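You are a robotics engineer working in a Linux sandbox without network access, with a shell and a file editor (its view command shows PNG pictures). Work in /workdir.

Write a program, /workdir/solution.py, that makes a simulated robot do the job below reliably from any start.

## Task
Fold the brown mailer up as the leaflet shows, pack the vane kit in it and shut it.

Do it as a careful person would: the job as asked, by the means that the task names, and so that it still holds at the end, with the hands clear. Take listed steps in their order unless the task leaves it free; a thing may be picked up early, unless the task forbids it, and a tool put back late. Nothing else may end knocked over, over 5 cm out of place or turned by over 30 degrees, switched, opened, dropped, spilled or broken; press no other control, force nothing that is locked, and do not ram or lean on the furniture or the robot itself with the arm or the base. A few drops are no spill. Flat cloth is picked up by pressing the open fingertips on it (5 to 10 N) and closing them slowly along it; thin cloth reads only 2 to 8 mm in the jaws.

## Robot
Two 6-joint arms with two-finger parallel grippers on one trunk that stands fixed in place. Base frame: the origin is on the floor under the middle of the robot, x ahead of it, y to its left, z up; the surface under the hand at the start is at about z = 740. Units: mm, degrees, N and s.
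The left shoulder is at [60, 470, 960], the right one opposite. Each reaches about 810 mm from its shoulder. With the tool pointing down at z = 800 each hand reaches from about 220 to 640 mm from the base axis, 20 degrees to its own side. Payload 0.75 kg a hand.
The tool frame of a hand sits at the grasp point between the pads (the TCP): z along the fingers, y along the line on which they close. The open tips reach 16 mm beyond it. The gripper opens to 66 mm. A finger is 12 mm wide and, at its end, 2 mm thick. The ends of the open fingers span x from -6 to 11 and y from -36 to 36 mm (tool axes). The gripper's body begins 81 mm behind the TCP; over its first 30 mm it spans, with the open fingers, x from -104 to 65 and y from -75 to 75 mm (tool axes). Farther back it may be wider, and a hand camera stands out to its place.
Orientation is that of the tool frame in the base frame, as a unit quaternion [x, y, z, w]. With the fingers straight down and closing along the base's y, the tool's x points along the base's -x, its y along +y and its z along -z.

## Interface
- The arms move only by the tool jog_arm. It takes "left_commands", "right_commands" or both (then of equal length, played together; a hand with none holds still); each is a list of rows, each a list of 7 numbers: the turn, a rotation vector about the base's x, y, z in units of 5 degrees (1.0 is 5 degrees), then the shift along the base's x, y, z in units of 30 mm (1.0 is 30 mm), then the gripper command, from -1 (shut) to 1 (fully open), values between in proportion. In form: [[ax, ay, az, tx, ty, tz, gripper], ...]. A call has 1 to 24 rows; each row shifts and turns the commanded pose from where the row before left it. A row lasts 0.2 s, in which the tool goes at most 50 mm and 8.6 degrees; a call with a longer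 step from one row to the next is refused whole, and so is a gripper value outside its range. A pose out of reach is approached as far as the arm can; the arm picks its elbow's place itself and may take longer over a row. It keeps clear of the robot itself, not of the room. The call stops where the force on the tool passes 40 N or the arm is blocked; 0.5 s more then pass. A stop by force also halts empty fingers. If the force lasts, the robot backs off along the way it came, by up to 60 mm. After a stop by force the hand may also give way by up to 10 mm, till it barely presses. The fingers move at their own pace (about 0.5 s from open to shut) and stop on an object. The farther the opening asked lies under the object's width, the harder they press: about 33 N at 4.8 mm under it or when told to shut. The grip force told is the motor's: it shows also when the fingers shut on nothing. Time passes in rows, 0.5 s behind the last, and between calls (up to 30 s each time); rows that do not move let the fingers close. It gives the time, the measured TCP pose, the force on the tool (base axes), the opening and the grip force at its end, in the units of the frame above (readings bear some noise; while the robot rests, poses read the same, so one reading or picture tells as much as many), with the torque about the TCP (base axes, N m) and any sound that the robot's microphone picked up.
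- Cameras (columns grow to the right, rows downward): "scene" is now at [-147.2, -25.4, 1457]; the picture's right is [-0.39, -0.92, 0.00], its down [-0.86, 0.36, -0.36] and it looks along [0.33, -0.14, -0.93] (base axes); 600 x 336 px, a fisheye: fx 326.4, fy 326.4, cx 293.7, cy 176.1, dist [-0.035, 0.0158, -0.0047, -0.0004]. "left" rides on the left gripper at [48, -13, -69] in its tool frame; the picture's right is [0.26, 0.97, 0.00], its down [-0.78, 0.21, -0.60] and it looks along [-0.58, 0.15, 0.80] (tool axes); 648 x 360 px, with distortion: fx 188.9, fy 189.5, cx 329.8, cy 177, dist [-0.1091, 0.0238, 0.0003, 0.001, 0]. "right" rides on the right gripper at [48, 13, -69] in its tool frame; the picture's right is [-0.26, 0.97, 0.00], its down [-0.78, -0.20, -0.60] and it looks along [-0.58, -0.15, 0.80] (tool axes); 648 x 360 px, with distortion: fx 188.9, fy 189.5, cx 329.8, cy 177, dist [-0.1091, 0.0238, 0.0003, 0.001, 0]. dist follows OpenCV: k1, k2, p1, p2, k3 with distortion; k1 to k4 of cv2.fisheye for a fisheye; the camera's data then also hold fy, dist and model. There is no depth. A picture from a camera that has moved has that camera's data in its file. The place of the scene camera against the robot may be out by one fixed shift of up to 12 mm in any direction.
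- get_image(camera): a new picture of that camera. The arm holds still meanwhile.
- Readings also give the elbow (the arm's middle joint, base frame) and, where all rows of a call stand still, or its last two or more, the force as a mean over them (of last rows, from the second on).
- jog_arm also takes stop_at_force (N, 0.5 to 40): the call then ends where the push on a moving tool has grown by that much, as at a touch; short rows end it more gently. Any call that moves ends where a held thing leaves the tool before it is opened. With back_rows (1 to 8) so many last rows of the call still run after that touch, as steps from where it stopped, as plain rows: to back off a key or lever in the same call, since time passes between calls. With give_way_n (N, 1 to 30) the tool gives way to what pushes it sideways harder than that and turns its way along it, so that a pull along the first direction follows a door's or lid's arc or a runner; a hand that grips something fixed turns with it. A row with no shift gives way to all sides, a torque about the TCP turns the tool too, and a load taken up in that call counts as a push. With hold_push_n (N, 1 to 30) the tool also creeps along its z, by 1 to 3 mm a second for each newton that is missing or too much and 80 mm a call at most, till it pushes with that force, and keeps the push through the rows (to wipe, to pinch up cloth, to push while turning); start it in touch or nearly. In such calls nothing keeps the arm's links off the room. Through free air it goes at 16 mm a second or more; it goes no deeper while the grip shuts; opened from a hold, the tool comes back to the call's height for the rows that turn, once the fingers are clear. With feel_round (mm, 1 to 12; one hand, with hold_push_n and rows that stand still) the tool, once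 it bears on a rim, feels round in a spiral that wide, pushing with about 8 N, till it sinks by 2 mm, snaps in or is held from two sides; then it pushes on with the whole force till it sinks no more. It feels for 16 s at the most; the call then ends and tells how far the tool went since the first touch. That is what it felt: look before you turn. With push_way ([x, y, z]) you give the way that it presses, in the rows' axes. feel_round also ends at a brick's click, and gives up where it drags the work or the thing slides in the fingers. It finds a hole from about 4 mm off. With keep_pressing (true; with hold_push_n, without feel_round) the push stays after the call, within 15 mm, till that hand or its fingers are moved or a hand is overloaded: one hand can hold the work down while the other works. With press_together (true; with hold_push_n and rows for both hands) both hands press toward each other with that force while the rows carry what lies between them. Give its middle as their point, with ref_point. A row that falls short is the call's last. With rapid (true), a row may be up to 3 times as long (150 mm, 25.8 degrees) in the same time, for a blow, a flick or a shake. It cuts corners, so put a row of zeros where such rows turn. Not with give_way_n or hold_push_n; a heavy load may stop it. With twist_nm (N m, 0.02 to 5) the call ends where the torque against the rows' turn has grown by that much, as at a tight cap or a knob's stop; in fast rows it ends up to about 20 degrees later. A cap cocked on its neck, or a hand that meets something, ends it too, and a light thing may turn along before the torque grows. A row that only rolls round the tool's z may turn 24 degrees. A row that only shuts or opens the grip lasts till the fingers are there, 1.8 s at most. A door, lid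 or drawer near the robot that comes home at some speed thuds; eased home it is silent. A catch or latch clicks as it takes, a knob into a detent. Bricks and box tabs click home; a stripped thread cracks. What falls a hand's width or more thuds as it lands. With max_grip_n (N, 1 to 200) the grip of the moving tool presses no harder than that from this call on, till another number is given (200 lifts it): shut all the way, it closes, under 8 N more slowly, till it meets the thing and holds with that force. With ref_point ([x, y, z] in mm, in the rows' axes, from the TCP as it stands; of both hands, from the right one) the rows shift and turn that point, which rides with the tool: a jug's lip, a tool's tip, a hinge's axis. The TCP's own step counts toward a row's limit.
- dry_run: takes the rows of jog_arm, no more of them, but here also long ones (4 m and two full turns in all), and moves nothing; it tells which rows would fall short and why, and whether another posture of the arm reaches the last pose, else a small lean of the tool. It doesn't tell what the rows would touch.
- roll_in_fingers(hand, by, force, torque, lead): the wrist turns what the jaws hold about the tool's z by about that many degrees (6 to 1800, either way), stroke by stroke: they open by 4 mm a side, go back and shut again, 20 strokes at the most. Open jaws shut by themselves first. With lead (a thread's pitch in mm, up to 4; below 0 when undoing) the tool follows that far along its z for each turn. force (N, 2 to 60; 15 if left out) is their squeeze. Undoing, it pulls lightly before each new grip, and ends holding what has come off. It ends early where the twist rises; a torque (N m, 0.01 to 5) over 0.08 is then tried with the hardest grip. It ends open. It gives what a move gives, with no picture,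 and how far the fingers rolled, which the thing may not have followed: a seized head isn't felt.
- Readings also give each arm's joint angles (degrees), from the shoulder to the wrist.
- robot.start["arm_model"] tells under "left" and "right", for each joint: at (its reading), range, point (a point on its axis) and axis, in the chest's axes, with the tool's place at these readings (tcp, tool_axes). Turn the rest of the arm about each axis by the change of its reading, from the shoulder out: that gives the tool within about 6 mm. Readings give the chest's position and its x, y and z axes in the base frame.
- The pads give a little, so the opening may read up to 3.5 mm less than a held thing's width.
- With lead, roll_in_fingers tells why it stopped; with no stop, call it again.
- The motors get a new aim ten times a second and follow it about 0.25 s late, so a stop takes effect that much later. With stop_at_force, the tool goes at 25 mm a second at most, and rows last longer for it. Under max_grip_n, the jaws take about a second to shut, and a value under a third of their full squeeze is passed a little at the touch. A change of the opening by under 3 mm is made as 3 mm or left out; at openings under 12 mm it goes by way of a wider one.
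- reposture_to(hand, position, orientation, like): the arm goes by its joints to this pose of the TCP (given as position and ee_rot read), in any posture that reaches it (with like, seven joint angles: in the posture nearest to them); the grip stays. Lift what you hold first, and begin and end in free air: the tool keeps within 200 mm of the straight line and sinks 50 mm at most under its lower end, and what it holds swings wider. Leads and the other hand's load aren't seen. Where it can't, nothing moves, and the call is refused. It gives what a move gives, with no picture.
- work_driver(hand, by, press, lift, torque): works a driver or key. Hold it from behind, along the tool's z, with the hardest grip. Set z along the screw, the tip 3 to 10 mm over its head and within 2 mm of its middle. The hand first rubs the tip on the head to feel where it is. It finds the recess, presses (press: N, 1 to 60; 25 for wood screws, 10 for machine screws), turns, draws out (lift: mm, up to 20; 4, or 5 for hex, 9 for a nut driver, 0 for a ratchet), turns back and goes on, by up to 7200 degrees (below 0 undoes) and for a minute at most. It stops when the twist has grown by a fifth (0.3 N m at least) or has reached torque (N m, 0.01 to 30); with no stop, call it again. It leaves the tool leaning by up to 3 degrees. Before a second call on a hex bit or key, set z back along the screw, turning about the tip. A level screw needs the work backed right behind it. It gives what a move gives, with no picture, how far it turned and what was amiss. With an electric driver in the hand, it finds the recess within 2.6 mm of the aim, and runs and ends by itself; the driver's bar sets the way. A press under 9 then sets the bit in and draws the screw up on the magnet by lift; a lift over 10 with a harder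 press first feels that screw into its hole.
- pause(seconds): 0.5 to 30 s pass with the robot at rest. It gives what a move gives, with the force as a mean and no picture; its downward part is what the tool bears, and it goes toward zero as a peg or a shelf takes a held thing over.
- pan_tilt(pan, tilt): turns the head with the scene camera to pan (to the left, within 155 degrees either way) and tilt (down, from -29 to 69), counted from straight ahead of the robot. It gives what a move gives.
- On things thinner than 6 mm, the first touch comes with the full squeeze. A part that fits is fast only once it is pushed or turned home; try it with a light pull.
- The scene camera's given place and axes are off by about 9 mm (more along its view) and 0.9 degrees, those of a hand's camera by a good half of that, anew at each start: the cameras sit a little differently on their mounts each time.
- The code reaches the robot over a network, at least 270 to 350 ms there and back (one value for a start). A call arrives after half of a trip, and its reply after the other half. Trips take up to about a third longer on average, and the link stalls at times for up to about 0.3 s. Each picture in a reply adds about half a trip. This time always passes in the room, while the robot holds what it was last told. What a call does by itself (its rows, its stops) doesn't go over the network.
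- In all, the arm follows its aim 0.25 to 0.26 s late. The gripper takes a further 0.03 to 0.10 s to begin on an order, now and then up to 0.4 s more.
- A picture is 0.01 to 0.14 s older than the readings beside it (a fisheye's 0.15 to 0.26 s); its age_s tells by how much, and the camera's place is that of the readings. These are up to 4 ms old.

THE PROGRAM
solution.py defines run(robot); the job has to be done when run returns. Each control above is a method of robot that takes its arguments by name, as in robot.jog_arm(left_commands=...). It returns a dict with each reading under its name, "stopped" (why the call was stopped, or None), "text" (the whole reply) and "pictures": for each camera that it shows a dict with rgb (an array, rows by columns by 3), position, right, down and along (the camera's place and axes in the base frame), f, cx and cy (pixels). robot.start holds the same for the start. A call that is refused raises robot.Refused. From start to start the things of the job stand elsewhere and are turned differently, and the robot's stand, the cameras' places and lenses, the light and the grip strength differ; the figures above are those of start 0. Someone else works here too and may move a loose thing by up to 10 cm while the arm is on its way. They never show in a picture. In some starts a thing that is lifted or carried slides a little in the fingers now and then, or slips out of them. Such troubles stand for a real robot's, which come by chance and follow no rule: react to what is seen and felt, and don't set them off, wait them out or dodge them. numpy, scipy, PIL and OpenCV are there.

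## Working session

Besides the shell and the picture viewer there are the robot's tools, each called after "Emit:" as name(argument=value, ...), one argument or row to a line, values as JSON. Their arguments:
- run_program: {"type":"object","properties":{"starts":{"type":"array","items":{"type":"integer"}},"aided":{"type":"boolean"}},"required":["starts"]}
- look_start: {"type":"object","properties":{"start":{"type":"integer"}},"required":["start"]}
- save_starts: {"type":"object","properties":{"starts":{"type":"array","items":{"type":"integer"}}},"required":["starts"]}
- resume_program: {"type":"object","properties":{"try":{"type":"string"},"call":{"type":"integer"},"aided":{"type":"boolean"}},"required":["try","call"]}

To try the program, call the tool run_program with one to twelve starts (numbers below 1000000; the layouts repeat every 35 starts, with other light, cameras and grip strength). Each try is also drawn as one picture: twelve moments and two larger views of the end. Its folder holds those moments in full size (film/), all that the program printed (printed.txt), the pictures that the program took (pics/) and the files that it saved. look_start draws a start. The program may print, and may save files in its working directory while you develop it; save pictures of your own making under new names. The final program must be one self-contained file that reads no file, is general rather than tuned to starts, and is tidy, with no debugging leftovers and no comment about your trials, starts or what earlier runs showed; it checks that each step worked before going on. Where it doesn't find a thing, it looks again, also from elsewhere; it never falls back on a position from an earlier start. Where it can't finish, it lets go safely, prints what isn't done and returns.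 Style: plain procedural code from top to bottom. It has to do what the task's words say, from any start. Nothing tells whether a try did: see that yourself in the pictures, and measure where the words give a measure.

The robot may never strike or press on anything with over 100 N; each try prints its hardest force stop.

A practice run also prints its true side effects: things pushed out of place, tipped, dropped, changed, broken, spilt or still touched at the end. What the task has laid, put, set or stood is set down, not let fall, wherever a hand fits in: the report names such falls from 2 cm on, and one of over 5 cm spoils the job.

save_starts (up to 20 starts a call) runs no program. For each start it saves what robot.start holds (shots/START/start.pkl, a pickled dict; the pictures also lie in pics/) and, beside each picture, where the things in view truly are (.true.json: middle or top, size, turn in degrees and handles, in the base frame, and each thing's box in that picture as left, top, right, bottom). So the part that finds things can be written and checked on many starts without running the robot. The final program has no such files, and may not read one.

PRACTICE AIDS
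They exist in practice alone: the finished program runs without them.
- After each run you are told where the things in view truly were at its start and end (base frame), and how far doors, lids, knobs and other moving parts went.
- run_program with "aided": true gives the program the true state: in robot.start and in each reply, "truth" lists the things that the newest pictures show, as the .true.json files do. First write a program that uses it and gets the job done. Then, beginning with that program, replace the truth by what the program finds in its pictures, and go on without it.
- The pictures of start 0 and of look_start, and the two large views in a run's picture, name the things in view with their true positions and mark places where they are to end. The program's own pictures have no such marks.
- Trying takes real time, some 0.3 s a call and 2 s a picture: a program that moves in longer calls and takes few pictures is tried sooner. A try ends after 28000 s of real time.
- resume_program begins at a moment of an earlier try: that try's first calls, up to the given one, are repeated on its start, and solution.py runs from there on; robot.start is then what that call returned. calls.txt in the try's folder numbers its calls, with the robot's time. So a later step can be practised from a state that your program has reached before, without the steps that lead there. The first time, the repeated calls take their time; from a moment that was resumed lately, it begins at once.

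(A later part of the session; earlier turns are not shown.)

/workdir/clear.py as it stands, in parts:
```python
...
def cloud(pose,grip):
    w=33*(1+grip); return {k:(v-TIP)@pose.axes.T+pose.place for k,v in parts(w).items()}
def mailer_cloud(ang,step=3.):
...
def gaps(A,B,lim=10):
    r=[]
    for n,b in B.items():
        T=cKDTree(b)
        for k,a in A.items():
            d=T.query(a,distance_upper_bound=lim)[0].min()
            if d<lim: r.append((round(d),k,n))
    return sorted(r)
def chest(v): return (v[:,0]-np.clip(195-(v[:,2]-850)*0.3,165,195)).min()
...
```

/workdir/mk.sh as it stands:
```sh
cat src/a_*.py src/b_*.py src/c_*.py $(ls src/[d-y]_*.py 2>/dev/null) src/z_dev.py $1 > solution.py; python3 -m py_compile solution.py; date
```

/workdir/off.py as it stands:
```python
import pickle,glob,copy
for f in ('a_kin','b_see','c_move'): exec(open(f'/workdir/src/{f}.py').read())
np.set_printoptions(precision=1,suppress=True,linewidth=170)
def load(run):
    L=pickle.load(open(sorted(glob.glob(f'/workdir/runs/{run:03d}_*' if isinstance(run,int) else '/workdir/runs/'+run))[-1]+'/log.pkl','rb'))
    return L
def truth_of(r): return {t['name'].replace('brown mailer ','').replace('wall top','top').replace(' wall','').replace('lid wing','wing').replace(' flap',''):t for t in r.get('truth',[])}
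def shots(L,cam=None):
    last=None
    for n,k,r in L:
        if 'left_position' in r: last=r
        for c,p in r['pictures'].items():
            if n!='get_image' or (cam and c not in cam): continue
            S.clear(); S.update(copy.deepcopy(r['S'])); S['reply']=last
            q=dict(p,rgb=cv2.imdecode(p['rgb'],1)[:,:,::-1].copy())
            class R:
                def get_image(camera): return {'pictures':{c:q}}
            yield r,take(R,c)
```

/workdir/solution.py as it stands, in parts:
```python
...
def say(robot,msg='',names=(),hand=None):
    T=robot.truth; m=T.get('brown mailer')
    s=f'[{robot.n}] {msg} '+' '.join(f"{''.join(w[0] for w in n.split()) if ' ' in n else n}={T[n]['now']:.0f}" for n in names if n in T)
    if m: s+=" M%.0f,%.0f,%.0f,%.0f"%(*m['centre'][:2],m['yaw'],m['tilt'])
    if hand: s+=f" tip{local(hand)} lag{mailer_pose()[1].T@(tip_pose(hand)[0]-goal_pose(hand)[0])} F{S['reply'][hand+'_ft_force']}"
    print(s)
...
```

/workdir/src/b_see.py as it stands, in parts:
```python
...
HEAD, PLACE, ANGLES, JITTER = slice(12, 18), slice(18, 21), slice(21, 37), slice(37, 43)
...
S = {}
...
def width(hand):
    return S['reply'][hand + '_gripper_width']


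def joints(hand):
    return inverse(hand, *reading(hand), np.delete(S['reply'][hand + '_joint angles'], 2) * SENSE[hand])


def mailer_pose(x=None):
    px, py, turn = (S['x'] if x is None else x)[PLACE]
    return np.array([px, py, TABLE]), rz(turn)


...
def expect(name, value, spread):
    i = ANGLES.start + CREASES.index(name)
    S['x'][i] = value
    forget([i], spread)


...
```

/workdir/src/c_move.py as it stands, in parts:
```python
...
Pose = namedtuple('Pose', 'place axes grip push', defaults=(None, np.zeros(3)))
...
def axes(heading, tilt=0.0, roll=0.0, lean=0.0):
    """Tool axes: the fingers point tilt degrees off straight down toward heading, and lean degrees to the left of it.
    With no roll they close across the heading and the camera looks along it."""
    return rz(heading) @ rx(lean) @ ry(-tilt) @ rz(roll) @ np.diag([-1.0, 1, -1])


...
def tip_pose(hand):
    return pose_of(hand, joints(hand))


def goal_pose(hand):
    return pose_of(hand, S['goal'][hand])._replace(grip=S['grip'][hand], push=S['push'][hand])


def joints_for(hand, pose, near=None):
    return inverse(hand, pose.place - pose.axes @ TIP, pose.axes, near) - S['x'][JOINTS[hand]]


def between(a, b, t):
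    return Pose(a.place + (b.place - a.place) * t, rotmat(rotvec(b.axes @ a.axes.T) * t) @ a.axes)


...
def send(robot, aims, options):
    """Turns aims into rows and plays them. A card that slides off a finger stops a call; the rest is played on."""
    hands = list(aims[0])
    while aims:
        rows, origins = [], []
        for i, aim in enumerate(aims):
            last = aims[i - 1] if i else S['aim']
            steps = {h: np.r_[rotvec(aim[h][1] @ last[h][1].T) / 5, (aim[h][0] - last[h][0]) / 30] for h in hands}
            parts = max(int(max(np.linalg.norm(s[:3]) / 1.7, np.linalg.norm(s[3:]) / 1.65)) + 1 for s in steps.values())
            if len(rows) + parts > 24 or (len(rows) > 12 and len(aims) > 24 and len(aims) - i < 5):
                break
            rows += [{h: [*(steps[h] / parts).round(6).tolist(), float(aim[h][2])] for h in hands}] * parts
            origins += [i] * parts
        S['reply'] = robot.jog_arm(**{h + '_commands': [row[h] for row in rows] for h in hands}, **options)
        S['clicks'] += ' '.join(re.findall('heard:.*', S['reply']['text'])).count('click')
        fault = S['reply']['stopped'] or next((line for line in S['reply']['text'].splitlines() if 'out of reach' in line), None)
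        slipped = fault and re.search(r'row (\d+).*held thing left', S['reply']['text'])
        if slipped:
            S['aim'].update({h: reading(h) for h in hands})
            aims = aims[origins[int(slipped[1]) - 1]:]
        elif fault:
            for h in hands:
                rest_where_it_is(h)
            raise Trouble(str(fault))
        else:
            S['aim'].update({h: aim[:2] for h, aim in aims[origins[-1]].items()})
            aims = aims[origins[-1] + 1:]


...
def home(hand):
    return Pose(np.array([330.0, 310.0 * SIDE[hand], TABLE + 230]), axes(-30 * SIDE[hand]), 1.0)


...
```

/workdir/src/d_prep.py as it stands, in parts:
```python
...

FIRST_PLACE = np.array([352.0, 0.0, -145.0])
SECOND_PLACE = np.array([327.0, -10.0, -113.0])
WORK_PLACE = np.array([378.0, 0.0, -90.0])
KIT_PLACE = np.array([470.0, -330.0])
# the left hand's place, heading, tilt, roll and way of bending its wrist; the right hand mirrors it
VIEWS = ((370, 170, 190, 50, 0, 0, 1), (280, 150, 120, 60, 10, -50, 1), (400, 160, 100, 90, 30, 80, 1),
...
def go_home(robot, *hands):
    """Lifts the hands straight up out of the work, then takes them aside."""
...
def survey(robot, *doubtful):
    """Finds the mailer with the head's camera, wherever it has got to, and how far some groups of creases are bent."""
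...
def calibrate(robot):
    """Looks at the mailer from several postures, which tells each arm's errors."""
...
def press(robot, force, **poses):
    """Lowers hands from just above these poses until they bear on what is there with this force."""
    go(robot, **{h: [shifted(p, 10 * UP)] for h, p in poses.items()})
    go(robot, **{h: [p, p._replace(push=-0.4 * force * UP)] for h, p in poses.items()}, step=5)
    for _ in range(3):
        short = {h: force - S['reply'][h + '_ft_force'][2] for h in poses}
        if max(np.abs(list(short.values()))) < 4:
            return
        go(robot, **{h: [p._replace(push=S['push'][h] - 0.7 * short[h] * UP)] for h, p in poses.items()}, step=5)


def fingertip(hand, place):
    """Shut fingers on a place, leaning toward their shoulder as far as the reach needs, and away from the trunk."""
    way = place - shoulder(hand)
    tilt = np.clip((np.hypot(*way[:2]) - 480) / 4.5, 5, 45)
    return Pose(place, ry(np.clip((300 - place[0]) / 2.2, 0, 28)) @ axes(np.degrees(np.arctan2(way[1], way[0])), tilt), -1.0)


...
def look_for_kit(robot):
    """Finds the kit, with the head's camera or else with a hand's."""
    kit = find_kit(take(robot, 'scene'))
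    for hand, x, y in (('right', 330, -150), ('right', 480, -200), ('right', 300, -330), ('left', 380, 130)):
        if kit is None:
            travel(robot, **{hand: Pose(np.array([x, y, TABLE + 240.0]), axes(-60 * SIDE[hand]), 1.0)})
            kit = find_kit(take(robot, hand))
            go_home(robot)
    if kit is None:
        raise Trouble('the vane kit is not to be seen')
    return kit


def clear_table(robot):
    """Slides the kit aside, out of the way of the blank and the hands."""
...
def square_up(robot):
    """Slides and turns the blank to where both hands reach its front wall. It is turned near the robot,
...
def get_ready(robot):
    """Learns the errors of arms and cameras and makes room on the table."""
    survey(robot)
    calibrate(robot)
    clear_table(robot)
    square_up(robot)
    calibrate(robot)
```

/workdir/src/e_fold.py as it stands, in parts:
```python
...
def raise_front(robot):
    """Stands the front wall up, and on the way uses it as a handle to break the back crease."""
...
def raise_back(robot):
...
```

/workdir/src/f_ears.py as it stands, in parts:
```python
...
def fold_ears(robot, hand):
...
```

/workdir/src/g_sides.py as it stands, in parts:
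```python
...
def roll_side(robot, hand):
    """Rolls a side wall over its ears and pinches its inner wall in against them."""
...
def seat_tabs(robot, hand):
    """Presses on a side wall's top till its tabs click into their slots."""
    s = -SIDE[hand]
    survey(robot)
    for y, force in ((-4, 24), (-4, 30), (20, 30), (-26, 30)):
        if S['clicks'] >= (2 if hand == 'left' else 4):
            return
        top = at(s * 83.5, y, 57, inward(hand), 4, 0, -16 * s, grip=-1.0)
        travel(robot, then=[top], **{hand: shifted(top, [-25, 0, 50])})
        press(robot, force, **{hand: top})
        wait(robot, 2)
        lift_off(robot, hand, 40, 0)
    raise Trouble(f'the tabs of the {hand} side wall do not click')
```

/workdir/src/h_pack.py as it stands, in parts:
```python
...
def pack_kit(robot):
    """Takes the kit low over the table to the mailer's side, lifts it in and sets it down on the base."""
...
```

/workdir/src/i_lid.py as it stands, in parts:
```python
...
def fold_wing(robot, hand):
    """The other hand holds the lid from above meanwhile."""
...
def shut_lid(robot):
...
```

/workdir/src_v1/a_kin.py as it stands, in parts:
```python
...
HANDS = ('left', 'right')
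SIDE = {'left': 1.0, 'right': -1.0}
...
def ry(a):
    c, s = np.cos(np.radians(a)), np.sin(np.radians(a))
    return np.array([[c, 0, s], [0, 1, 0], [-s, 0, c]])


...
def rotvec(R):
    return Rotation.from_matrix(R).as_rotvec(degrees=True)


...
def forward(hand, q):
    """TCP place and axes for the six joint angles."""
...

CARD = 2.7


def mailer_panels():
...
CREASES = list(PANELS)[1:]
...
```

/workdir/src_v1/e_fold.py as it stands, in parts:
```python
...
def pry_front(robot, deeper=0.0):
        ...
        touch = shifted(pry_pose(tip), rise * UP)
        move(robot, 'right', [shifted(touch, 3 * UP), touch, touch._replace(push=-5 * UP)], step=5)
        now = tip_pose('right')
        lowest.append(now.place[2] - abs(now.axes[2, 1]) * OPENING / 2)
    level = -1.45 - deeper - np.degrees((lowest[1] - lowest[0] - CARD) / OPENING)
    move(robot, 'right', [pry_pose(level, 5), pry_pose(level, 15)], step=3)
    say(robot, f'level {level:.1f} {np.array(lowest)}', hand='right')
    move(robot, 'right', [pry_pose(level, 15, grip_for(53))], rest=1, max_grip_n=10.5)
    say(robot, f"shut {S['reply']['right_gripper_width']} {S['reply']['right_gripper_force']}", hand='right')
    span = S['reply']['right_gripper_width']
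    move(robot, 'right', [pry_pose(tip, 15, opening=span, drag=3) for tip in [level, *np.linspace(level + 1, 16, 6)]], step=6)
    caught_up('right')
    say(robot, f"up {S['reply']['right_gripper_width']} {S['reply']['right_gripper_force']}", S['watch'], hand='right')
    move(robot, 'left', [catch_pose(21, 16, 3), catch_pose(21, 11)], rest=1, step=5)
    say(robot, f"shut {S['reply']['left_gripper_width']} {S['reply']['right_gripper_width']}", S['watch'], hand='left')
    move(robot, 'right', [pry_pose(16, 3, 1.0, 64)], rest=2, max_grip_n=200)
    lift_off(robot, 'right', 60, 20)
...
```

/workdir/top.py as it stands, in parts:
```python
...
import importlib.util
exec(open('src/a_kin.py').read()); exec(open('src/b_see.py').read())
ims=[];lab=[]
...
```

```bash
cd /workdir && python3 - <<'E'
f='src/d_prep.py'; s=open(f).read()
s=s.replace('''room on the table."""
    survey(robot)''','''room on the table."""
    for hand in HANDS:
        reposture(robot, hand, joints(hand))
    survey(robot)''')
open(f,'w').write(s)
E
cat > src/z_dev.py <<'E'

import pickle, copy, glob, sys, traceback
def short(t): return t['name'].replace('brown mailer ','').replace('wall top','top').replace(' wall','').replace('lid wing','wing').replace(' flap','')
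def where():
    f=sys._getframe(2); out=[]
    while f:
        if f.f_code.co_filename==where.__code__.co_filename and f.f_code.co_name not in ('send','go','move','run','job','attempt','main','f','take','<lambda>','_track','_attempt','step_'): out.append(f'{f.f_code.co_name}:{f.f_lineno-f.f_code.co_firstlineno}')
        f=f.f_back
    return out[::-1]
class Log:
    def __init__(s,robot):
        s.r=robot; s.start=robot.start; s.Refused=robot.Refused; s.log=[('start',{},s.strip(robot.start))]; s.n=0; s.truth={}; s.note(robot.start)
    def note(s,r):
        if 'truth' in r: s.truth=s.truth|{short(t):t for t in r['truth']}
    def strip(s,r):
        d={k:v for k,v in r.items() if k!='pictures'}
        d['pictures']={c:{k:(v if k!='rgb' else cv2.imencode('.png',v[:,:,::-1])[1]) for k,v in p.items()} for c,p in r.get('pictures',{}).items()}
        return d
    def __getattr__(s,n):
        def f(**k):
            st=copy.deepcopy({a:b for a,b in S.items() if a!='reply'})
            if s.log: s.log[-1][2]['after']=st
            r=getattr(s.r,n)(**k); d=s.strip(r); d['where']=where(); s.n+=1; d['n']=s.n; d['S']=st; s.log.append((n,k,d)); s.note(r)
            return r
        return f
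    def mark(s,text): s.log[-1][2].setdefault('marks',[]).append(text)
    def save(s):
        s.log[-1][2]['after']=copy.deepcopy({a:b for a,b in S.items() if a!='reply'})
        pickle.dump(s.log,open('log.pkl','wb'))
np.set_printoptions(precision=1,suppress=True,linewidth=170)
def resume(robot,run,call):
    L=pickle.load(open(sorted(glob.glob(f'/workdir/runs/{run:03d}_*' if isinstance(run,int) else '/workdir/runs/'+run))[-1]+'/log.pkl','rb'))
    i=[j for j,e in enumerate(L) if e[2].get('n')==call][0]
    S.update(L[i][2]['after']); S.update({k:v for k,v in L[i][2]['S'].items() if k in ('goal','lead','grip','push','sent')}); S['reply']=[e[2] for e in L[:i+1] if 'left_position' in e[2]][-1]
    robot.log=[e for e in L[:i+1]]; robot.n=call
    for e in robot.log: e[2]['pictures']={}; robot.note(e[2])
def local(hand):
    o,R=mailer_pose(); return R.T@(tip_pose(hand)[0]-o)
def say(robot,msg='',names=(),hand=None):
    T=robot.truth; m=T.get('brown mailer')
    s=f'[{robot.n}] {msg} '+' '.join(f"{''.join(w[0] for w in n.split()) if ' ' in n else n}={T[n]['now']:.0f}" for n in names if n in T)
    if m: s+=" M%.0f,%.0f,%.0f,%.0f"%(*m['centre'][:2],m['yaw'],m['tilt'])
    if hand: s+=f" tip{local(hand)} lag{mailer_pose()[1].T@(tip_pose(hand)[0]-goal_pose(hand)[0])} F{S['reply'][hand+'_ft_force']}"
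    print(s)
def cheat(robot):
    for n in CREASES:
        if n in robot.truth: expect(n,robot.truth[n]['now'],1.0)
job=run; track0=track; attempt0=attempt
def run(robot):
    global track, attempt
    robot=Log(robot)
    def _track(pic,*a,**k):
        r=track0(pic,*a,**k); robot.mark(f'{r:.2f}'); return r
    def _attempt(robot,tries,step,*args):
        def step_(robot,*args):
            robot.mark(f'>{step.__name__} {args}')
            try: return step(robot,*args)
            except Trouble as e:
                robot.mark(f'TROUBLE {e}'); print(f'[{robot.n}] {step.__name__}: {str(e)[:70]}'); raise
        return attempt0(robot,tries,step_,*args)
    track,attempt=_track,_attempt
    try: main(robot)
    except Trouble as e: print('TROUBLE',e)
    finally: robot.save()
E
echo 'def main(robot): job(robot)' > all.py
cat > sm.py <<'E'
"""python3 sm.py RUN            -> one line per step
   python3 sm.py RUN a b names  -> one line per call"""
import sys
from off import *
AB={'front':'F','back':'B','lid':'L','tuck':'T'}
ab=lambda n: AB.get(n) or ''.join(w[0] for w in n.split())
def runs(a):
    return sorted(glob.glob(f'/workdir/runs/{int(a):03d}_*' if a.isdigit() else f'/workdir/runs/{int(a.split("_")[0]):03d}_start{a.split("_")[1]}'))
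def mm(T):
    m=T.get('brown mailer'); return 'M%.0f,%.0f,%.0f'%(*m['centre'][:2],m['yaw'])+(f"/{m['tilt']:.0f}" if m['tilt'] else '') if m else ''
for d in runs(sys.argv[1]):
    L=pickle.load(open(d+'/log.pkl','rb')); T={}; shown={}; print('==',d.split('/')[-1]); line=''; low=1
    for n,k,r in L:
        T|=truth_of(r); i=r.get('n',0)
        if len(sys.argv)>2:
            if int(sys.argv[2])<=i<=int(sys.argv[3]):
                names=sys.argv[4].split(',') if len(sys.argv)>4 else []
                now=truth_of(r)
                s=f"{i} {' '.join(r['where'][-2:])} "+' '.join(f"{ab(x)}{now[x]['now']:.0f}" for x in CREASES if ab(x) in names and x in now)+' '+mm(now)
                if 'K' in names and 'vane kit' in now: t=now['vane kit']; s+=' K%.0f,%.0f,%.0f,%.0f/%.0f'%(*t['centre'],t['yaw'],t['tilt'])
                if n=='get_image': s+=f" {k['camera']} est{r['after']['x'][PLACE]} "+' '.join(f"{ab(x)}{r['after']['x'][ANGLES][j]:.0f}" for j,x in enumerate(CREASES) if ab(x) in names)
                elif 'left_position' in r:
                    S.clear(); S.update(r['S']); S['reply']=r
                    for h in HANDS:
                        if h+'_commands' in k or h[0].upper()+'H' in names:
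                            o,R=mailer_pose(); p=tip_pose(h).place
                            s+=f" {h[0]}{np.round(R.T@(p-o)).astype(int)} lag{np.round(R.T@(p-goal_pose(h).place)).astype(int)} F{np.round(R.T@r[h+'_ft_force']).astype(int)} w{r[h+'_gripper_width']}"
                s+=' '+' '.join(r.get('marks',[]))+' '.join(l for l in r.get('text','').splitlines() if 'heard' in l)+(' STOP '+r['stopped'][:50] if r.get('stopped') else '')
                print(re.sub(r' +',' ',s).replace('[ ','['))
            continue
        for m in r.get('marks',[]):
            if m[0] not in '>T': low=min(low,float(m))
        if r.get('stopped'): line+=f" !{i}:{r['where'][-1]}:{r['stopped'][:22]}"
        for l in r.get('text','').splitlines():
            if 'heard' in l: line+=f' ({i} {l[7:]})'
        for m in r.get('marks',[])+(['>end'] if r is L[-1][2] else []):
            if m[0]=='T': line+=f' [{i} {m[8:60]}]'
            if m[0]=='>':
                ch={x:T[x]['now'] for x in CREASES if x in T and abs(T[x]['now']-shown.get(x,0))>=3}; shown|=ch
                if line: print(line,'->',' '.join(f'{ab(x)}{v:.0f}' for x,v in ch.items()),mm(T),f's{low:.2f}' if low<0.7 else '')
                line=f"{i} "+re.sub(r"[>(),']",'',m).strip(); low=1
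    if len(sys.argv)==2: print(line,L[-1][2].get('time_s'))
E
cat > fake.py <<'E'
"""python3 fake.py eN.py [x0]: plays main() on a perfect robot, and lists the tightest spots per function."""
import sys,glob
from clear import *
import clear
G=clear.__dict__
for f in sorted(glob.glob('/workdir/src/[d-y]_*.py')): exec(compile(open(f).read(),'SRC','exec'),G)
exec(open(sys.argv[1]).read(),G)
globals().update({k:v for k,v in G.items() if k not in globals()})
worst={}
def place():
    f=sys._getframe(); out=[]
    while f:
        if f.f_code.co_filename=='SRC': out.append(f'{f.f_code.co_name}:{f.f_lineno-f.f_code.co_firstlineno}')
        f=f.f_back
    return ' '.join(out[::-1][-2:])
def note(k,v,what=''):
    if v<worst.get(k,(1e9,))[0]: worst[k]=(v,what+'@'+place())
def inspect(moving):
    C={h:cloud(goal_pose(h),S['grip'][h]) for h in HANDS}
    M=mailer_cloud(dict(zip(CREASES,S['x'][ANGLES])),4.)
    M={n:v for n,v in M.items() if v[:,2].max()>746}
    g=gaps({k:v[::2] for k,v in C['left'].items()},C['right'],40) if np.linalg.norm(goal_pose('left').place-goal_pose('right').place)<350 else []
    if g: note('hands',g[0][0],g[0][1]+'/'+g[0][2])
    for h in moving:
        q=S['goal'][h]; p,_=forward(h,q)
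        note(h[0]+'.joint',min(175-abs(q[3]),175-abs(q[5]),126-q[4],q[4]+105,3*(70-q[1]),2*(q[2]-2)),str(q.round().astype(int)))
        note(h[0]+'.sing',abs(q[4])*1.5)
        for k,v in C[h].items():
            note(h[0]+'.chest',chest(v)+15,k)
            if k not in('tip','finger'): note(h[0]+'.table',v[:,2].min()-742+5,k)
        g=gaps({k:v[::2] for k,v in C[h].items() if k not in('tip','finger')},M,20)
        if g: note(h[0]+'.box',g[0][0]+5,g[0][1]+'/'+g[0][2])
def go(robot,left=None,right=None,step=25.,rest=0,**o):
    paths={h:[goal_pose(h)]+list(p) for h,p in zip(HANDS,(left,right)) if p}
    for i in range(1,max(len(p) for p in paths.values())):
        legs={h:(p[min(i,len(p))-1],p[min(i,len(p)-1)]) for h,p in paths.items()}
        n=1+int(max(max(np.linalg.norm(b.place-a.place)/20,np.linalg.norm(rotvec(b.axes@a.axes.T))/8) for a,b in legs.values()))
        for t in np.arange(1,n+1)/n:
            for h,(a,b) in legs.items():
                want=between(a,b,t); S['goal'][h]=joints_for(h,want,S['goal'][h]); S['push'][h]=b.push
                if np.linalg.norm(goal_pose(h).place-want.place)>1: note(h[0]+'.reach',-1)
                if b.grip is not None: S['grip'][h]=b.grip if a.grip is None else a.grip+(b.grip-a.grip)*t
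            inspect(paths)
    S['reply']=dict(S['reply'])
    for h in paths: S['reply'][h+'_gripper_force']=0; S['reply'][h+'_ft_force']=-S['push'][h]*1.8; S['reply'][h+'_gripper_width']=max(33*(1+S['grip'][h]),G.get('WIDTH',0))
def reposture(robot,hand,q):
    a=S['goal'][hand].copy()
    for t in np.linspace(0,1,12): S['goal'][hand]=a+(q-a)*t; inspect([hand])
    worst.pop(hand[0]+'.sing',None)
def say(robot,msg='',names=(),hand=None):
    s=' | '.join(f'{k}={v:.0f}:{w}' for k,(v,w) in worst.items() if v<(30 if k=='hands' else G.get('LIM',15)))
    if s: print(f'{msg[:20]:12s}',s)
    worst.clear()
def setup(place=None,**ang):
    for h in HANDS: S['goal'][h]=joints_for(h,home(h))
    S['x'][PLACE]=place if place is not None else eval(sys.argv[2]) if len(sys.argv)>2 else WORK_PLACE
    for k,v in ang.items():
        k=k.replace('_',' ')
        for c in CREASES:
            if c==k or c.endswith(' '+k) and k not in('front','back'): expect(c,v,1)
nop=lambda *a,**k: 1.0
class R:
    truth={}; n=0
    def __getattr__(s,n): return lambda **k: S['reply']
G.update(setup=setup,local=nop,look_for_kit=lambda r:np.array([476,-335,-155.]),find_kit=lambda *a:np.array([476,-335,-155.]),find_mount=nop,go=go,reposture=reposture,say=say,take=nop,track=nop,find_bend=nop,feel=nop,bear_down=nop,settle=nop,joints=lambda h:S['goal'][h],print=lambda *a:0,show=print)
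G['main'](R()); say(None,'end')
E
cat > f1.py <<'E'
import json,glob
def main(robot):
    global look_for_kit, find_kit
    for s in range(35):
        T={t['name']:t for f in glob.glob(f'/workdir/shots/{s}/pics/*.true.json') for t in json.load(open(f))['things']}
        m,k=T['brown mailer'],T['vane kit']; setup([*m['centre'][:2],m['yaw']])
        kits=[np.array([*k['centre'][:2],k['yaw']]),np.r_[KIT_PLACE,0]]
        look_for_kit=lambda r:kits.pop(0); first=kits[0]; find_kit=lambda p:first
        clear_table(robot); say(robot,f'{s} kit')
        global slide; s0=slide; n=[]
        slide=lambda r,**w:(n.append(''.join(h[0] for h in w)),s0(r,**w))
        try: square_up(robot)
        except Trouble as e: show(s,e)
        slide=s0
        say(robot,f'{s} blank'); 
        if len(n)>3: show(s,n)
E
time python3 fake.py f1.py
```

```text
Traceback (most recent call last):
  File "/workdir/fake.py", line 3, in <module>
    from clear import *
  File "/workdir/clear.py", line 91, in <module>
    boot()
    ~~~~^^
  File "/workdir/clear.py", line 8, in boot
    start_state(R); S['x'][PLACE]=[320,0,-90]
    ~~~~~~~~~~~^^^
  File "<string>", line 16, in start_state
NameError: name 'WORK_PLACE' is not defined

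real	0m0.463s
user	0m0.507s
sys	0m0.071s
```

```bash
cd /workdir && python3 - <<'E'
f='src/d_prep.py'; s=open(f).read()
i=s.index('FIRST_PLACE = '); j=s.index('# the left hand')
c=s[i:j]; s=s[:i]+s[j:]; open(f,'w').write(s)
f='src/a_kin.py'; s=open(f).read()
s=s.replace("CARD = 2.7\n","CARD = 2.7\n# Where the mailer is put (x, y and turn) to pry its front up, to break its back crease and for the rest; where the kit waits.\n"+c)
open(f,'w').write(s)
E
time python3 fake.py f1.py
```

```text
3 blank      hands=3:d405/d405@square_up:15 slide:4
3 ['lr', 'lr', 'lr', 'lr']
11 ['l', 'lr', 'lr', 'lr']
14 ['l', 'lr', 'lr', 'lr']
16 ['l', 'lr', 'lr', 'lr']
17 ['l', 'lr', 'lr', 'lr']
19 ['l', 'lr', 'lr', 'lr']
21 blank     hands=2:d405/d405@square_up:15 slide:4
24 ['l', 'lr', 'lr', 'lr']
34 ['l', 'lr', 'lr', 'lr']
real	0m17.239s
user	0m17.395s
sys	0m0.040s
```

```bash
cd /workdir && python3 - <<'E'
f='src/d_prep.py'; s=open(f).read()
s=s.replace("""    return Pose(place, ry(np.clip((300 - place[0]) / 2.2, 0, 28)) @ axes(np.degrees(np.arctan2(way[1], way[0])), tilt), -1.0)
""","""    lean = ry(np.clip((300 - place[0]) / 2.2, 0, 28))
    return Pose(place, lean @ axes(np.degrees(np.arctan2(way[1], way[0])), tilt, 30 * SIDE[hand]), -1.0)
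""")
open(f,'w').write(s)
E
sed -i 's/len(n)>3/len(n)>4/' f1.py; time python3 fake.py f1.py
cat > f2.py <<'E'
WIDTH=2.5
def main(robot):
    global survey, square_up, pry_edge, is_packed, look
    def survey(robot,*a): go_home(robot)
    square_up=lambda r:0
    p0=pry_edge
    pry_edge=lambda r,d:(p0(r,d),True)[1]
    setup(FIRST_PLACE); calibrate(robot); say(robot,'cal')
    raise_front(robot); say(robot,'front')
    raise_back(robot); say(robot,'back')
    for h in HANDS[::-1]: fold_ears(robot,h); say(robot,'ears '+h)
    for h in HANDS: roll_side(robot,h); say(robot,'side '+h)
    for n in ('outer','top','inner'): expect('left '+n,55,1)
    roll_side(robot,'left'); say(robot,'retake')
    for h in HANDS:
        try: seat_tabs(robot,h)
        except Trouble: say(robot,'tabs '+h)
    r=[True,False]; is_packed=lambda k:r.pop()
    pack_kit(robot); say(robot,'kit')
    for h in HANDS[::-1]: fold_wing(robot,h); say(robot,'wing '+h)
    shut_lid(robot); say(robot,'lid')
E
time python3 fake.py f2.py
```

```text
3 blank      hands=22:rail/d405@square_up:15 slide:4
front        l.chest=6:rail@raise_front:15 carry:4 | l.table=9:cam@raise_front:7 catch_front:17 | r.chest=6:rail@catch_front:15 pry_edge:7 | hands=27:d405/d405@catch_front:15 pry_edge:7
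back         r.table=15:rail@raise_back:3 grasp_wall:7 | r.box=12:rail/right wing@raise_back:4 overbend:15
ears right   r.box=10:rail/right wing@fold_ears:6 fold_flap:10
ears left    l.box=10:rail/left wing@fold_ears:6 fold_flap:10
tabs left    l.box=5:rail/tuck@seat_tabs:9 press:2
tabs right   r.box=5:rail/tuck@seat_tabs:9 press:2
kit          r.box=5:rail/lid@pack_kit:15
wing right   l.box=10:cam/tuck@fold_wing:11
wing left    r.box=10:cam/tuck@fold_wing:11
lid          r.box=6:cam/tuck@lower_lid:11 press:3
real	0m16.779s
user	0m16.942s
sys	0m0.040s

real	0m11.569s
user	0m11.729s
sys	0m0.036s
```

```bash
cd /workdir && sed -i 's/((-4, 24), (-4, 30), (20, 30), (-26, 30))/((-4, 24), (-4, 30), (6, 30), (-26, 30))/' src/g_sides.py && sh mk.sh all.py
```

```text
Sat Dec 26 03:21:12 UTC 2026
```

Emit:
run_program(
  starts=[36,47,44],
  aided=true,
)

```text
start 36: the program ran to its end; ended at 744 s after 350 calls; force stops 0; side effects: none; picture: runs/069_start36/film.png
truly, at the start (base frame, mm): brown mailer middle [231.0, 85.0, 741.0], turned -90.0 degrees; vane kit middle [334.0, -221.0, 753.0], turned -3.0 degrees; brown mailer inside top [235.0, 85.0, 743.0], turned -90.0 degrees; brown mailer right back ear middle [310.0, -22.0, 741.0], turned to 0.0 degrees (shut 90.0, open 0.0); brown mailer right inner wall middle [232.0, -89.0, 741.0], turned to 0.0 degrees (shut 90.0, open 0.0); brown mailer right lid wing middle [389.0, -10.0, 741.0], turned to 0.0 degrees (shut 90.0, open 0.0); brown mailer right wall top middle [232.0, -60.0, 741.0], turned to 0.0 degrees (shut 90.0, open 0.0); brown mailer right outer wall middle [232.0, -30.0, 741.0], turned to -0.0 degrees (shut 90.0, open 0.0); brown mailer back wall middle [310.0, 86.0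, 741.0], turned to -0.0 degrees (shut 90.0, open 0.0); brown mailer left back ear middle [308.0, 194.0, 741.0], turned to 0.0 degrees (shut 90.0, open 0.0); brown mailer lid middle [388.0, 86.0, 741.0], turned to -0.0 degrees (shut 90.0, open 0.0); brown mailer left lid wing middle [388.0, 182.0, 741.0], turned to 0.0 degrees (shut 90.0, open 0.0); brown mailer left outer wall middle [231.0, 200.0, 741.0], turned to -0.0 degrees (shut 90.0, open 0.0); brown mailer left wall top middle [230.0, 230.0, 741.0], turned to 0.0 degrees (shut 90.0, open 0.0); brown mailer tuck flap middle [461.0, 87.0, 741.0], turned to -0.0 degrees (shut 90.0, open 0.0); brown mailer left inner wall middle [230.0, 259.0, 741.0], turned to 0.0 degrees (shut 90.0, open 0.0)
truly, at the end (base frame, mm): brown mailer middle [348.0, 0.0, 742.0], turned -142.0 degrees; vane kit middle [465.0, -328.0, 753.0], turned -25.0 degrees; brown mailer inside top [350.0, -3.0, 743.0], turned -142.0 degrees; brown mailer right lid wing middle [368.0, -183.0, 742.0], turned to 0.3 degrees (shut 90.0, open 0.0); brown mailer right back ear middle [310.0, -127.0, 742.0], turned to 0.3 degrees (shut 90.0, open 0.0); brown mailer left front ear middle [385.0, 128.0, 742.0], turned to 0.7 degrees (shut 90.0, open 0.0); brown mailer tuck flap middle [488.0, -182.0, 742.0], turned to 0.3 degrees (shut 90.0, open 0.0); brown mailer lid middle [443.0, -123.0, 742.0], turned to -0.0 degrees (shut 90.0, open 0.0); brown mailer right inner wall middle [210.0, -106.0, 742.0], turned to -0.0 degrees (shut 90.0, open 0.0); brown mailer right wall top middle [233.0, -88.0, 742.0], turned to -0.0 degrees (shut 90.0, open 0.0); brown mailer front wall middle [299.0, 63.0, 742.0], turned to 0.2 degrees (shut 90.0, open 0.0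); brown mailer right outer wall middle [257.0, -70.0, 742.0], turned to 0.2 degrees (shut 90.0, open 0.0); brown mailer left inner wall middle [485.0, 107.0, 742.0], turned to 0.1 degrees (shut 90.0, open 0.0); brown mailer left wall top middle [462.0, 89.0, 742.0], turned to -0.1 degrees (shut 90.0, open 0.0); brown mailer back wall middle [396.0, -62.0, 742.0], turned to 0.0 degrees (shut 90.0, open 0.0); brown mailer left outer wall middle [439.0, 71.0, 742.0], turned to 0.3 degrees (shut 90.0, open 0.0)
truly, parts that move: brown mailer right back ear turns from 90 (shut) to 0 (open) degrees: 0 at the start, 0 to 0.4 on the way, 0.3 at the end; brown mailer right inner wall turns from 90 (shut) to 0 (open) degrees: 0 at the start, 0 to 0 on the way, -0 at the end; brown mailer right lid wing turns from 90 (shut) to 0 (open) degrees: 0 at the start, 0 to 0.3 on the way, 0.3 at the end; brown mailer right wall top turns from 90 (shut) to 0 (open) degrees: 0 at the start, 0 to 0 on the way, -0 at the end; brown mailer right outer wall turns from 90 (shut) to 0 (open) degrees: -0 at the start, -0 to 0.4 on the way, 0.2 at the end; brown mailer back wall turns from 90 (shut) to 0 (open) degrees: -0 at the start, -0 to -0 on the way, 0 at the end; brown mailer left back ear turns from 90 (shut) to 0 (open) degrees: 0 at the start, 0 to 0.6 on the way, 0.6 at the end; brown mailer lid turns from 90 (shut) to 0 (open) degrees: -0 at the start, -0.1 to -0 on the way, -0 at the end
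[110] raise_front: the front wall slid off the fingertip
[134] raise_front: the front wall slid off the fingertip
[169] raise_front: the front wall slid off the fingertip
[194] raise_front: the front wall slid off the fingertip
[218] raise_front: the front wall slid off the fingertip
[243] raise_front: the front wall slid off the fingertip
[267] raise_front: the front wall slid off the fingertip
[292] raise_front: the front wall slid off the fingertip
[316] raise_front: the front wall slid off the fingertip
[340] raise_front: the front wall slid off the fingertip
Stopped: the front wall slid off the fingertip. Not done: the front wall, the back wall, the right ears, the left ears, the left side wall, the right side wall, the left tabs, the right tabs, packing the kit, the right wing, the left wing, shutting the lid.

start 47: the program ran to its end; ended at 746 s after 348 calls; force stops 0; side effects: none; picture: runs/069_start47/film.png
truly, at the start (base frame, mm): brown mailer middle [386.0, 85.0, 741.0], turned -106.0 degrees; vane kit middle [492.0, -220.0, 753.0], turned -145.0 degrees; brown mailer inside top [390.0, 84.0, 743.0], turned -106.0 degrees; brown mailer left front ear middle [342.0, 210.0, 741.0], turned to -0.0 degrees (shut 90.0, open 0.0); brown mailer right inner wall middle [338.0, -82.0, 741.0], turned to 0.0 degrees (shut 90.0, open 0.0); brown mailer left outer wall middle [418.0, 195.0, 741.0], turned to -0.0 degrees (shut 90.0, open 0.0); brown mailer right wall top middle [346.0, -54.0, 741.0], turned to 0.0 degrees (shut 90.0, open 0.0); brown mailer left wall top middle [427.0, 224.0, 741.0], turned to 0.0 degrees (shut 90.0, open 0.0); brown mailer left inner wall middle [435.0, 252.0, 741.0], turned to 0.0 degrees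 (shut 90.0, open 0.0); brown mailer front wall middle [311.0, 107.0, 741.0], turned to 0.0 degrees (shut 90.0, open 0.0); brown mailer right outer wall middle [354.0, -26.0, 741.0], turned to -0.0 degrees (shut 90.0, open 0.0); brown mailer right back ear middle [431.0, -40.0, 741.0], turned to 0.0 degrees (shut 90.0, open 0.0); brown mailer left back ear middle [491.0, 167.0, 741.0], turned to 0.0 degrees (shut 90.0, open 0.0); brown mailer right front ear middle [282.0, 3.0, 741.0], turned to -0.0 degrees (shut 90.0, open 0.0); brown mailer back wall middle [462.0, 63.0, 741.0], turned to -0.0 degrees (shut 90.0, open 0.0); brown mailer right lid wing middle [510.0, -51.0, 741.0], turned to 0.0 degrees (shut 90.0, open 0.0)
truly, at the end (base frame, mm): brown mailer middle [344.0, 4.0, 742.0], turned -145.0 degrees; vane kit middle [464.0, -328.0, 753.0], turned -155.0 degrees; brown mailer inside top [347.0, 0.0, 743.0], turned -145.0 degrees; brown mailer right lid wing middle [356.0, -180.0, 742.0], turned to 0.2 degrees (shut 90.0, open 0.0); brown mailer right back ear middle [301.0, -122.0, 742.0], turned to 0.2 degrees (shut 90.0, open 0.0); brown mailer tuck flap middle [477.0, -184.0, 742.0], turned to 0.3 degrees (shut 90.0, open 0.0); brown mailer left front ear middle [388.0, 129.0, 742.0], turned to 0.7 degrees (shut 90.0, open 0.0); brown mailer lid middle [434.0, -124.0, 742.0], turned to -0.0 degrees (shut 90.0, open 0.0); brown mailer right inner wall middle [202.0, -97.0, 742.0], turned to -0.0 degrees (shut 90.0, open 0.0); brown mailer front wall middle [299.0, 68.0, 742.0], turned to 0.6 degrees (shut 90.0, open 0.0); brown mailer right wall top middle [226.0, -80.0, 742.0], turned to 0.4 degrees (shut 90.0, open 0.0); brown mailer back wall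 middle [390.0, -61.0, 742.0], turned to 0.0 degrees (shut 90.0, open 0.0); brown mailer right outer wall middle [250.0, -63.0, 742.0], turned to 0.1 degrees (shut 90.0, open 0.0); brown mailer left inner wall middle [487.0, 104.0, 742.0], turned to 0.1 degrees (shut 90.0, open 0.0); brown mailer left wall top middle [463.0, 87.0, 742.0], turned to -0.2 degrees (shut 90.0, open 0.0); brown mailer left outer wall middle [438.0, 70.0, 742.0], turned to 0.3 degrees (shut 90.0, open 0.0)
truly, parts that move: brown mailer left front ear turns from 90 (shut) to 0 (open) degrees: -0 at the start, -0 to 0.7 on the way, 0.7 at the end; brown mailer right inner wall turns from 90 (shut) to 0 (open) degrees: 0 at the start, 0 to 0 on the way, -0 at the end; brown mailer left outer wall turns from 90 (shut) to 0 (open) degrees: -0 at the start, -0.1 to 0.4 on the way, 0.3 at the end; brown mailer right wall top turns from 90 (shut) to 0 (open) degrees: 0 at the start, 0 to 0.6 on the way, 0.4 at the end; brown mailer left wall top turns from 90 (shut) to 0 (open) degrees: 0 at the start, -0.3 to 0 on the way, -0.2 at the end; brown mailer left inner wall turns from 90 (shut) to 0 (open) degrees: 0 at the start, 0 to 0.3 on the way, 0.1 at the end; brown mailer front wall turns from 90 (shut) to 0 (open) degrees: 0 at the start, 0 to 1.3 on the way, 0.6 at the end; brown mailer right outer wall turns from 90 (shut) to 0 (open) degrees: -0 at the start, -0.1 to 0.1 on the way, 0.1 at the end
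[99] raise_front: the front wall slid off the fingertip
[125] raise_front: the front wall slid off the fingertip
[159] raise_front: the front wall slid off the fingertip
[183] raise_front: the front wall slid off the fingertip
[208] raise_front: the front wall slid off the fingertip
[232] raise_front: the front wall slid off the fingertip
[256] raise_front: the front wall slid off the fingertip
[280] raise_front: the front wall slid off the fingertip
[313] raise_front: the front wall slid off the fingertip
[338] raise_front: the front wall slid off the fingertip
Stopped: the front wall slid off the fingertip. Not done: the front wall, the back wall, the right ears, the left ears, the left side wall, the right side wall, the left tabs, the right tabs, packing the kit, the right wing, the left wing, shutting the lid.

start 44: the program ran to its end; ended at 958 s after 437 calls; force stops 1, the hardest at 40 N; side effects: none; picture: runs/069_start44/film.png
truly, at the start (base frame, mm): brown mailer middle [349.0, 27.0, 741.0], turned -67.0 degrees; vane kit middle [481.0, -197.0, 753.0], turned -141.0 degrees; brown mailer inside top [352.0, 29.0, 743.0], turned -67.0 degrees; brown mailer left front ear middle [235.0, 96.0, 741.0], turned to -0.0 degrees (shut 90.0, open 0.0); brown mailer left outer wall middle [304.0, 133.0, 741.0], turned to -0.0 degrees (shut 90.0, open 0.0); brown mailer left wall top middle [292.0, 160.0, 741.0], turned to 0.0 degrees (shut 90.0, open 0.0); brown mailer front wall middle [276.0, -4.0, 741.0], turned to 0.0 degrees (shut 90.0, open 0.0); brown mailer left inner wall middle [281.0, 187.0, 741.0], turned to 0.0 degrees (shut 90.0, open 0.0); brown mailer right front ear middle [319.0, -102.0, 741.0], turned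 to -0.0 degrees (shut 90.0, open 0.0); brown mailer left back ear middle [378.0, 156.0, 741.0], turned to 0.0 degrees (shut 90.0, open 0.0); brown mailer back wall middle [422.0, 58.0, 741.0], turned to -0.0 degrees (shut 90.0, open 0.0); brown mailer right outer wall middle [393.0, -79.0, 741.0], turned to -0.0 degrees (shut 90.0, open 0.0); brown mailer right wall top middle [405.0, -106.0, 741.0], turned to 0.0 degrees (shut 90.0, open 0.0); brown mailer right inner wall middle [416.0, -133.0, 741.0], turned to 0.0 degrees (shut 90.0, open 0.0); brown mailer left lid wing middle [456.0, 177.0, 741.0], turned to 0.0 degrees (shut 90.0, open 0.0); brown mailer lid middle [493.0, 88.0, 741.0], turned to -0.0 degrees (shut 90.0, open 0.0)
truly, at the end (base frame, mm): brown mailer middle [380.0, 4.0, 741.0], turned -88.0 degrees; vane kit middle [472.0, -332.0, 753.0], turned -155.0 degrees; brown mailer inside top [384.0, 4.0, 743.0], turned -88.0 degrees; brown mailer left lid wing middle [442.0, 103.0, 845.0], turned to 1.2 degrees (shut 90.0, open 0.0); brown mailer left wall top middle [375.0, 125.0, 787.0], turned to 49.7 degrees (shut 90.0, open 0.0); brown mailer right lid wing middle [451.0, -89.0, 845.0], turned to 0.0 degrees (shut 90.0, open 0.0); brown mailer right inner wall middle [387.0, -170.0, 743.0], turned to -0.0 degrees (shut 90.0, open 0.0); brown mailer left inner wall middle [376.0, 99.0, 795.0], turned to 66.1 degrees (shut 90.0, open 0.0); brown mailer right wall top middle [386.0, -141.0, 742.0], turned to 0.4 degrees (shut 90.0, open 0.0); brown mailer left outer wall middle [375.0, 109.0, 762.0], turned to 51.7 degrees (shut 90.0, open 0.0); brown mailer right front ear middle [353.0, -81.0, 767.0], turned to 91.6 degrees (shut 90.0, open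 0.0); brown mailer right outer wall middle [385.0, -111.0, 742.0], turned to 0.7 degrees (shut 90.0, open 0.0); brown mailer tuck flap middle [457.0, 7.0, 917.0], turned to 0.2 degrees (shut 90.0, open 0.0); brown mailer lid middle [447.0, 7.0, 844.0], turned to -0.1 degrees (shut 90.0, open 0.0); brown mailer front wall middle [326.0, 2.0, 768.0], turned to 87.9 degrees (shut 90.0, open 0.0); brown mailer back wall middle [436.0, 7.0, 768.0], turned to 82.0 degrees (shut 90.0, open 0.0)
truly, parts that move: brown mailer left front ear turns from 90 (shut) to 0 (open) degrees: -0 at the start, -26.5 to 172 on the way, 89.4 at the end; brown mailer left outer wall turns from 90 (shut) to 0 (open) degrees: -0 at the start, -0.1 to 90.6 on the way, 51.7 at the end; brown mailer left wall top turns from 90 (shut) to 0 (open) degrees: 0 at the start, -0.2 to 91.9 on the way, 49.7 at the end; brown mailer front wall turns from 90 (shut) to 0 (open) degrees: 0 at the start, 0 to 147.6 on the way, 87.9 at the end; brown mailer left inner wall turns from 90 (shut) to 0 (open) degrees: 0 at the start, 0 to 111.8 on the way, 66.1 at the end; brown mailer right front ear turns from 90 (shut) to 0 (open) degrees: -0 at the start, -26.5 to 172 on the way, 91.6 at the end; brown mailer left back ear turns from 90 (shut) to 0 (open) degrees: 0 at the start, -25.1 to 172 on the way, 87.4 at the end; brown mailer back wall turns from 90 (shut) to 0 (open) degrees: -0 at the start, -0.1 to 145.5 on the way, 82 at the end
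[109] raise_front: the front wall slid off the fingertip
[133] raise_front: the front wall slid off the fingertip
[157] raise_front: the front wall slid off the fingertip
[182] raise_front: the front wall slid off the fingertip
[288] fold_ears: stopped in row 7 (right hand): the force on the tool passed its limit 
[367] roll_side: the left side wall has sprung open
[390] roll_side: the left side wall has sprung open
[414] roll_side: the left side wall has sprung open
[437] roll_side: the left side wall has sprung open
Stopped: the left side wall has sprung open. Not done: the left side wall, the right side wall, the left tabs, the right tabs, packing the kit, the right wing, the left wing, shutting the lid.
```

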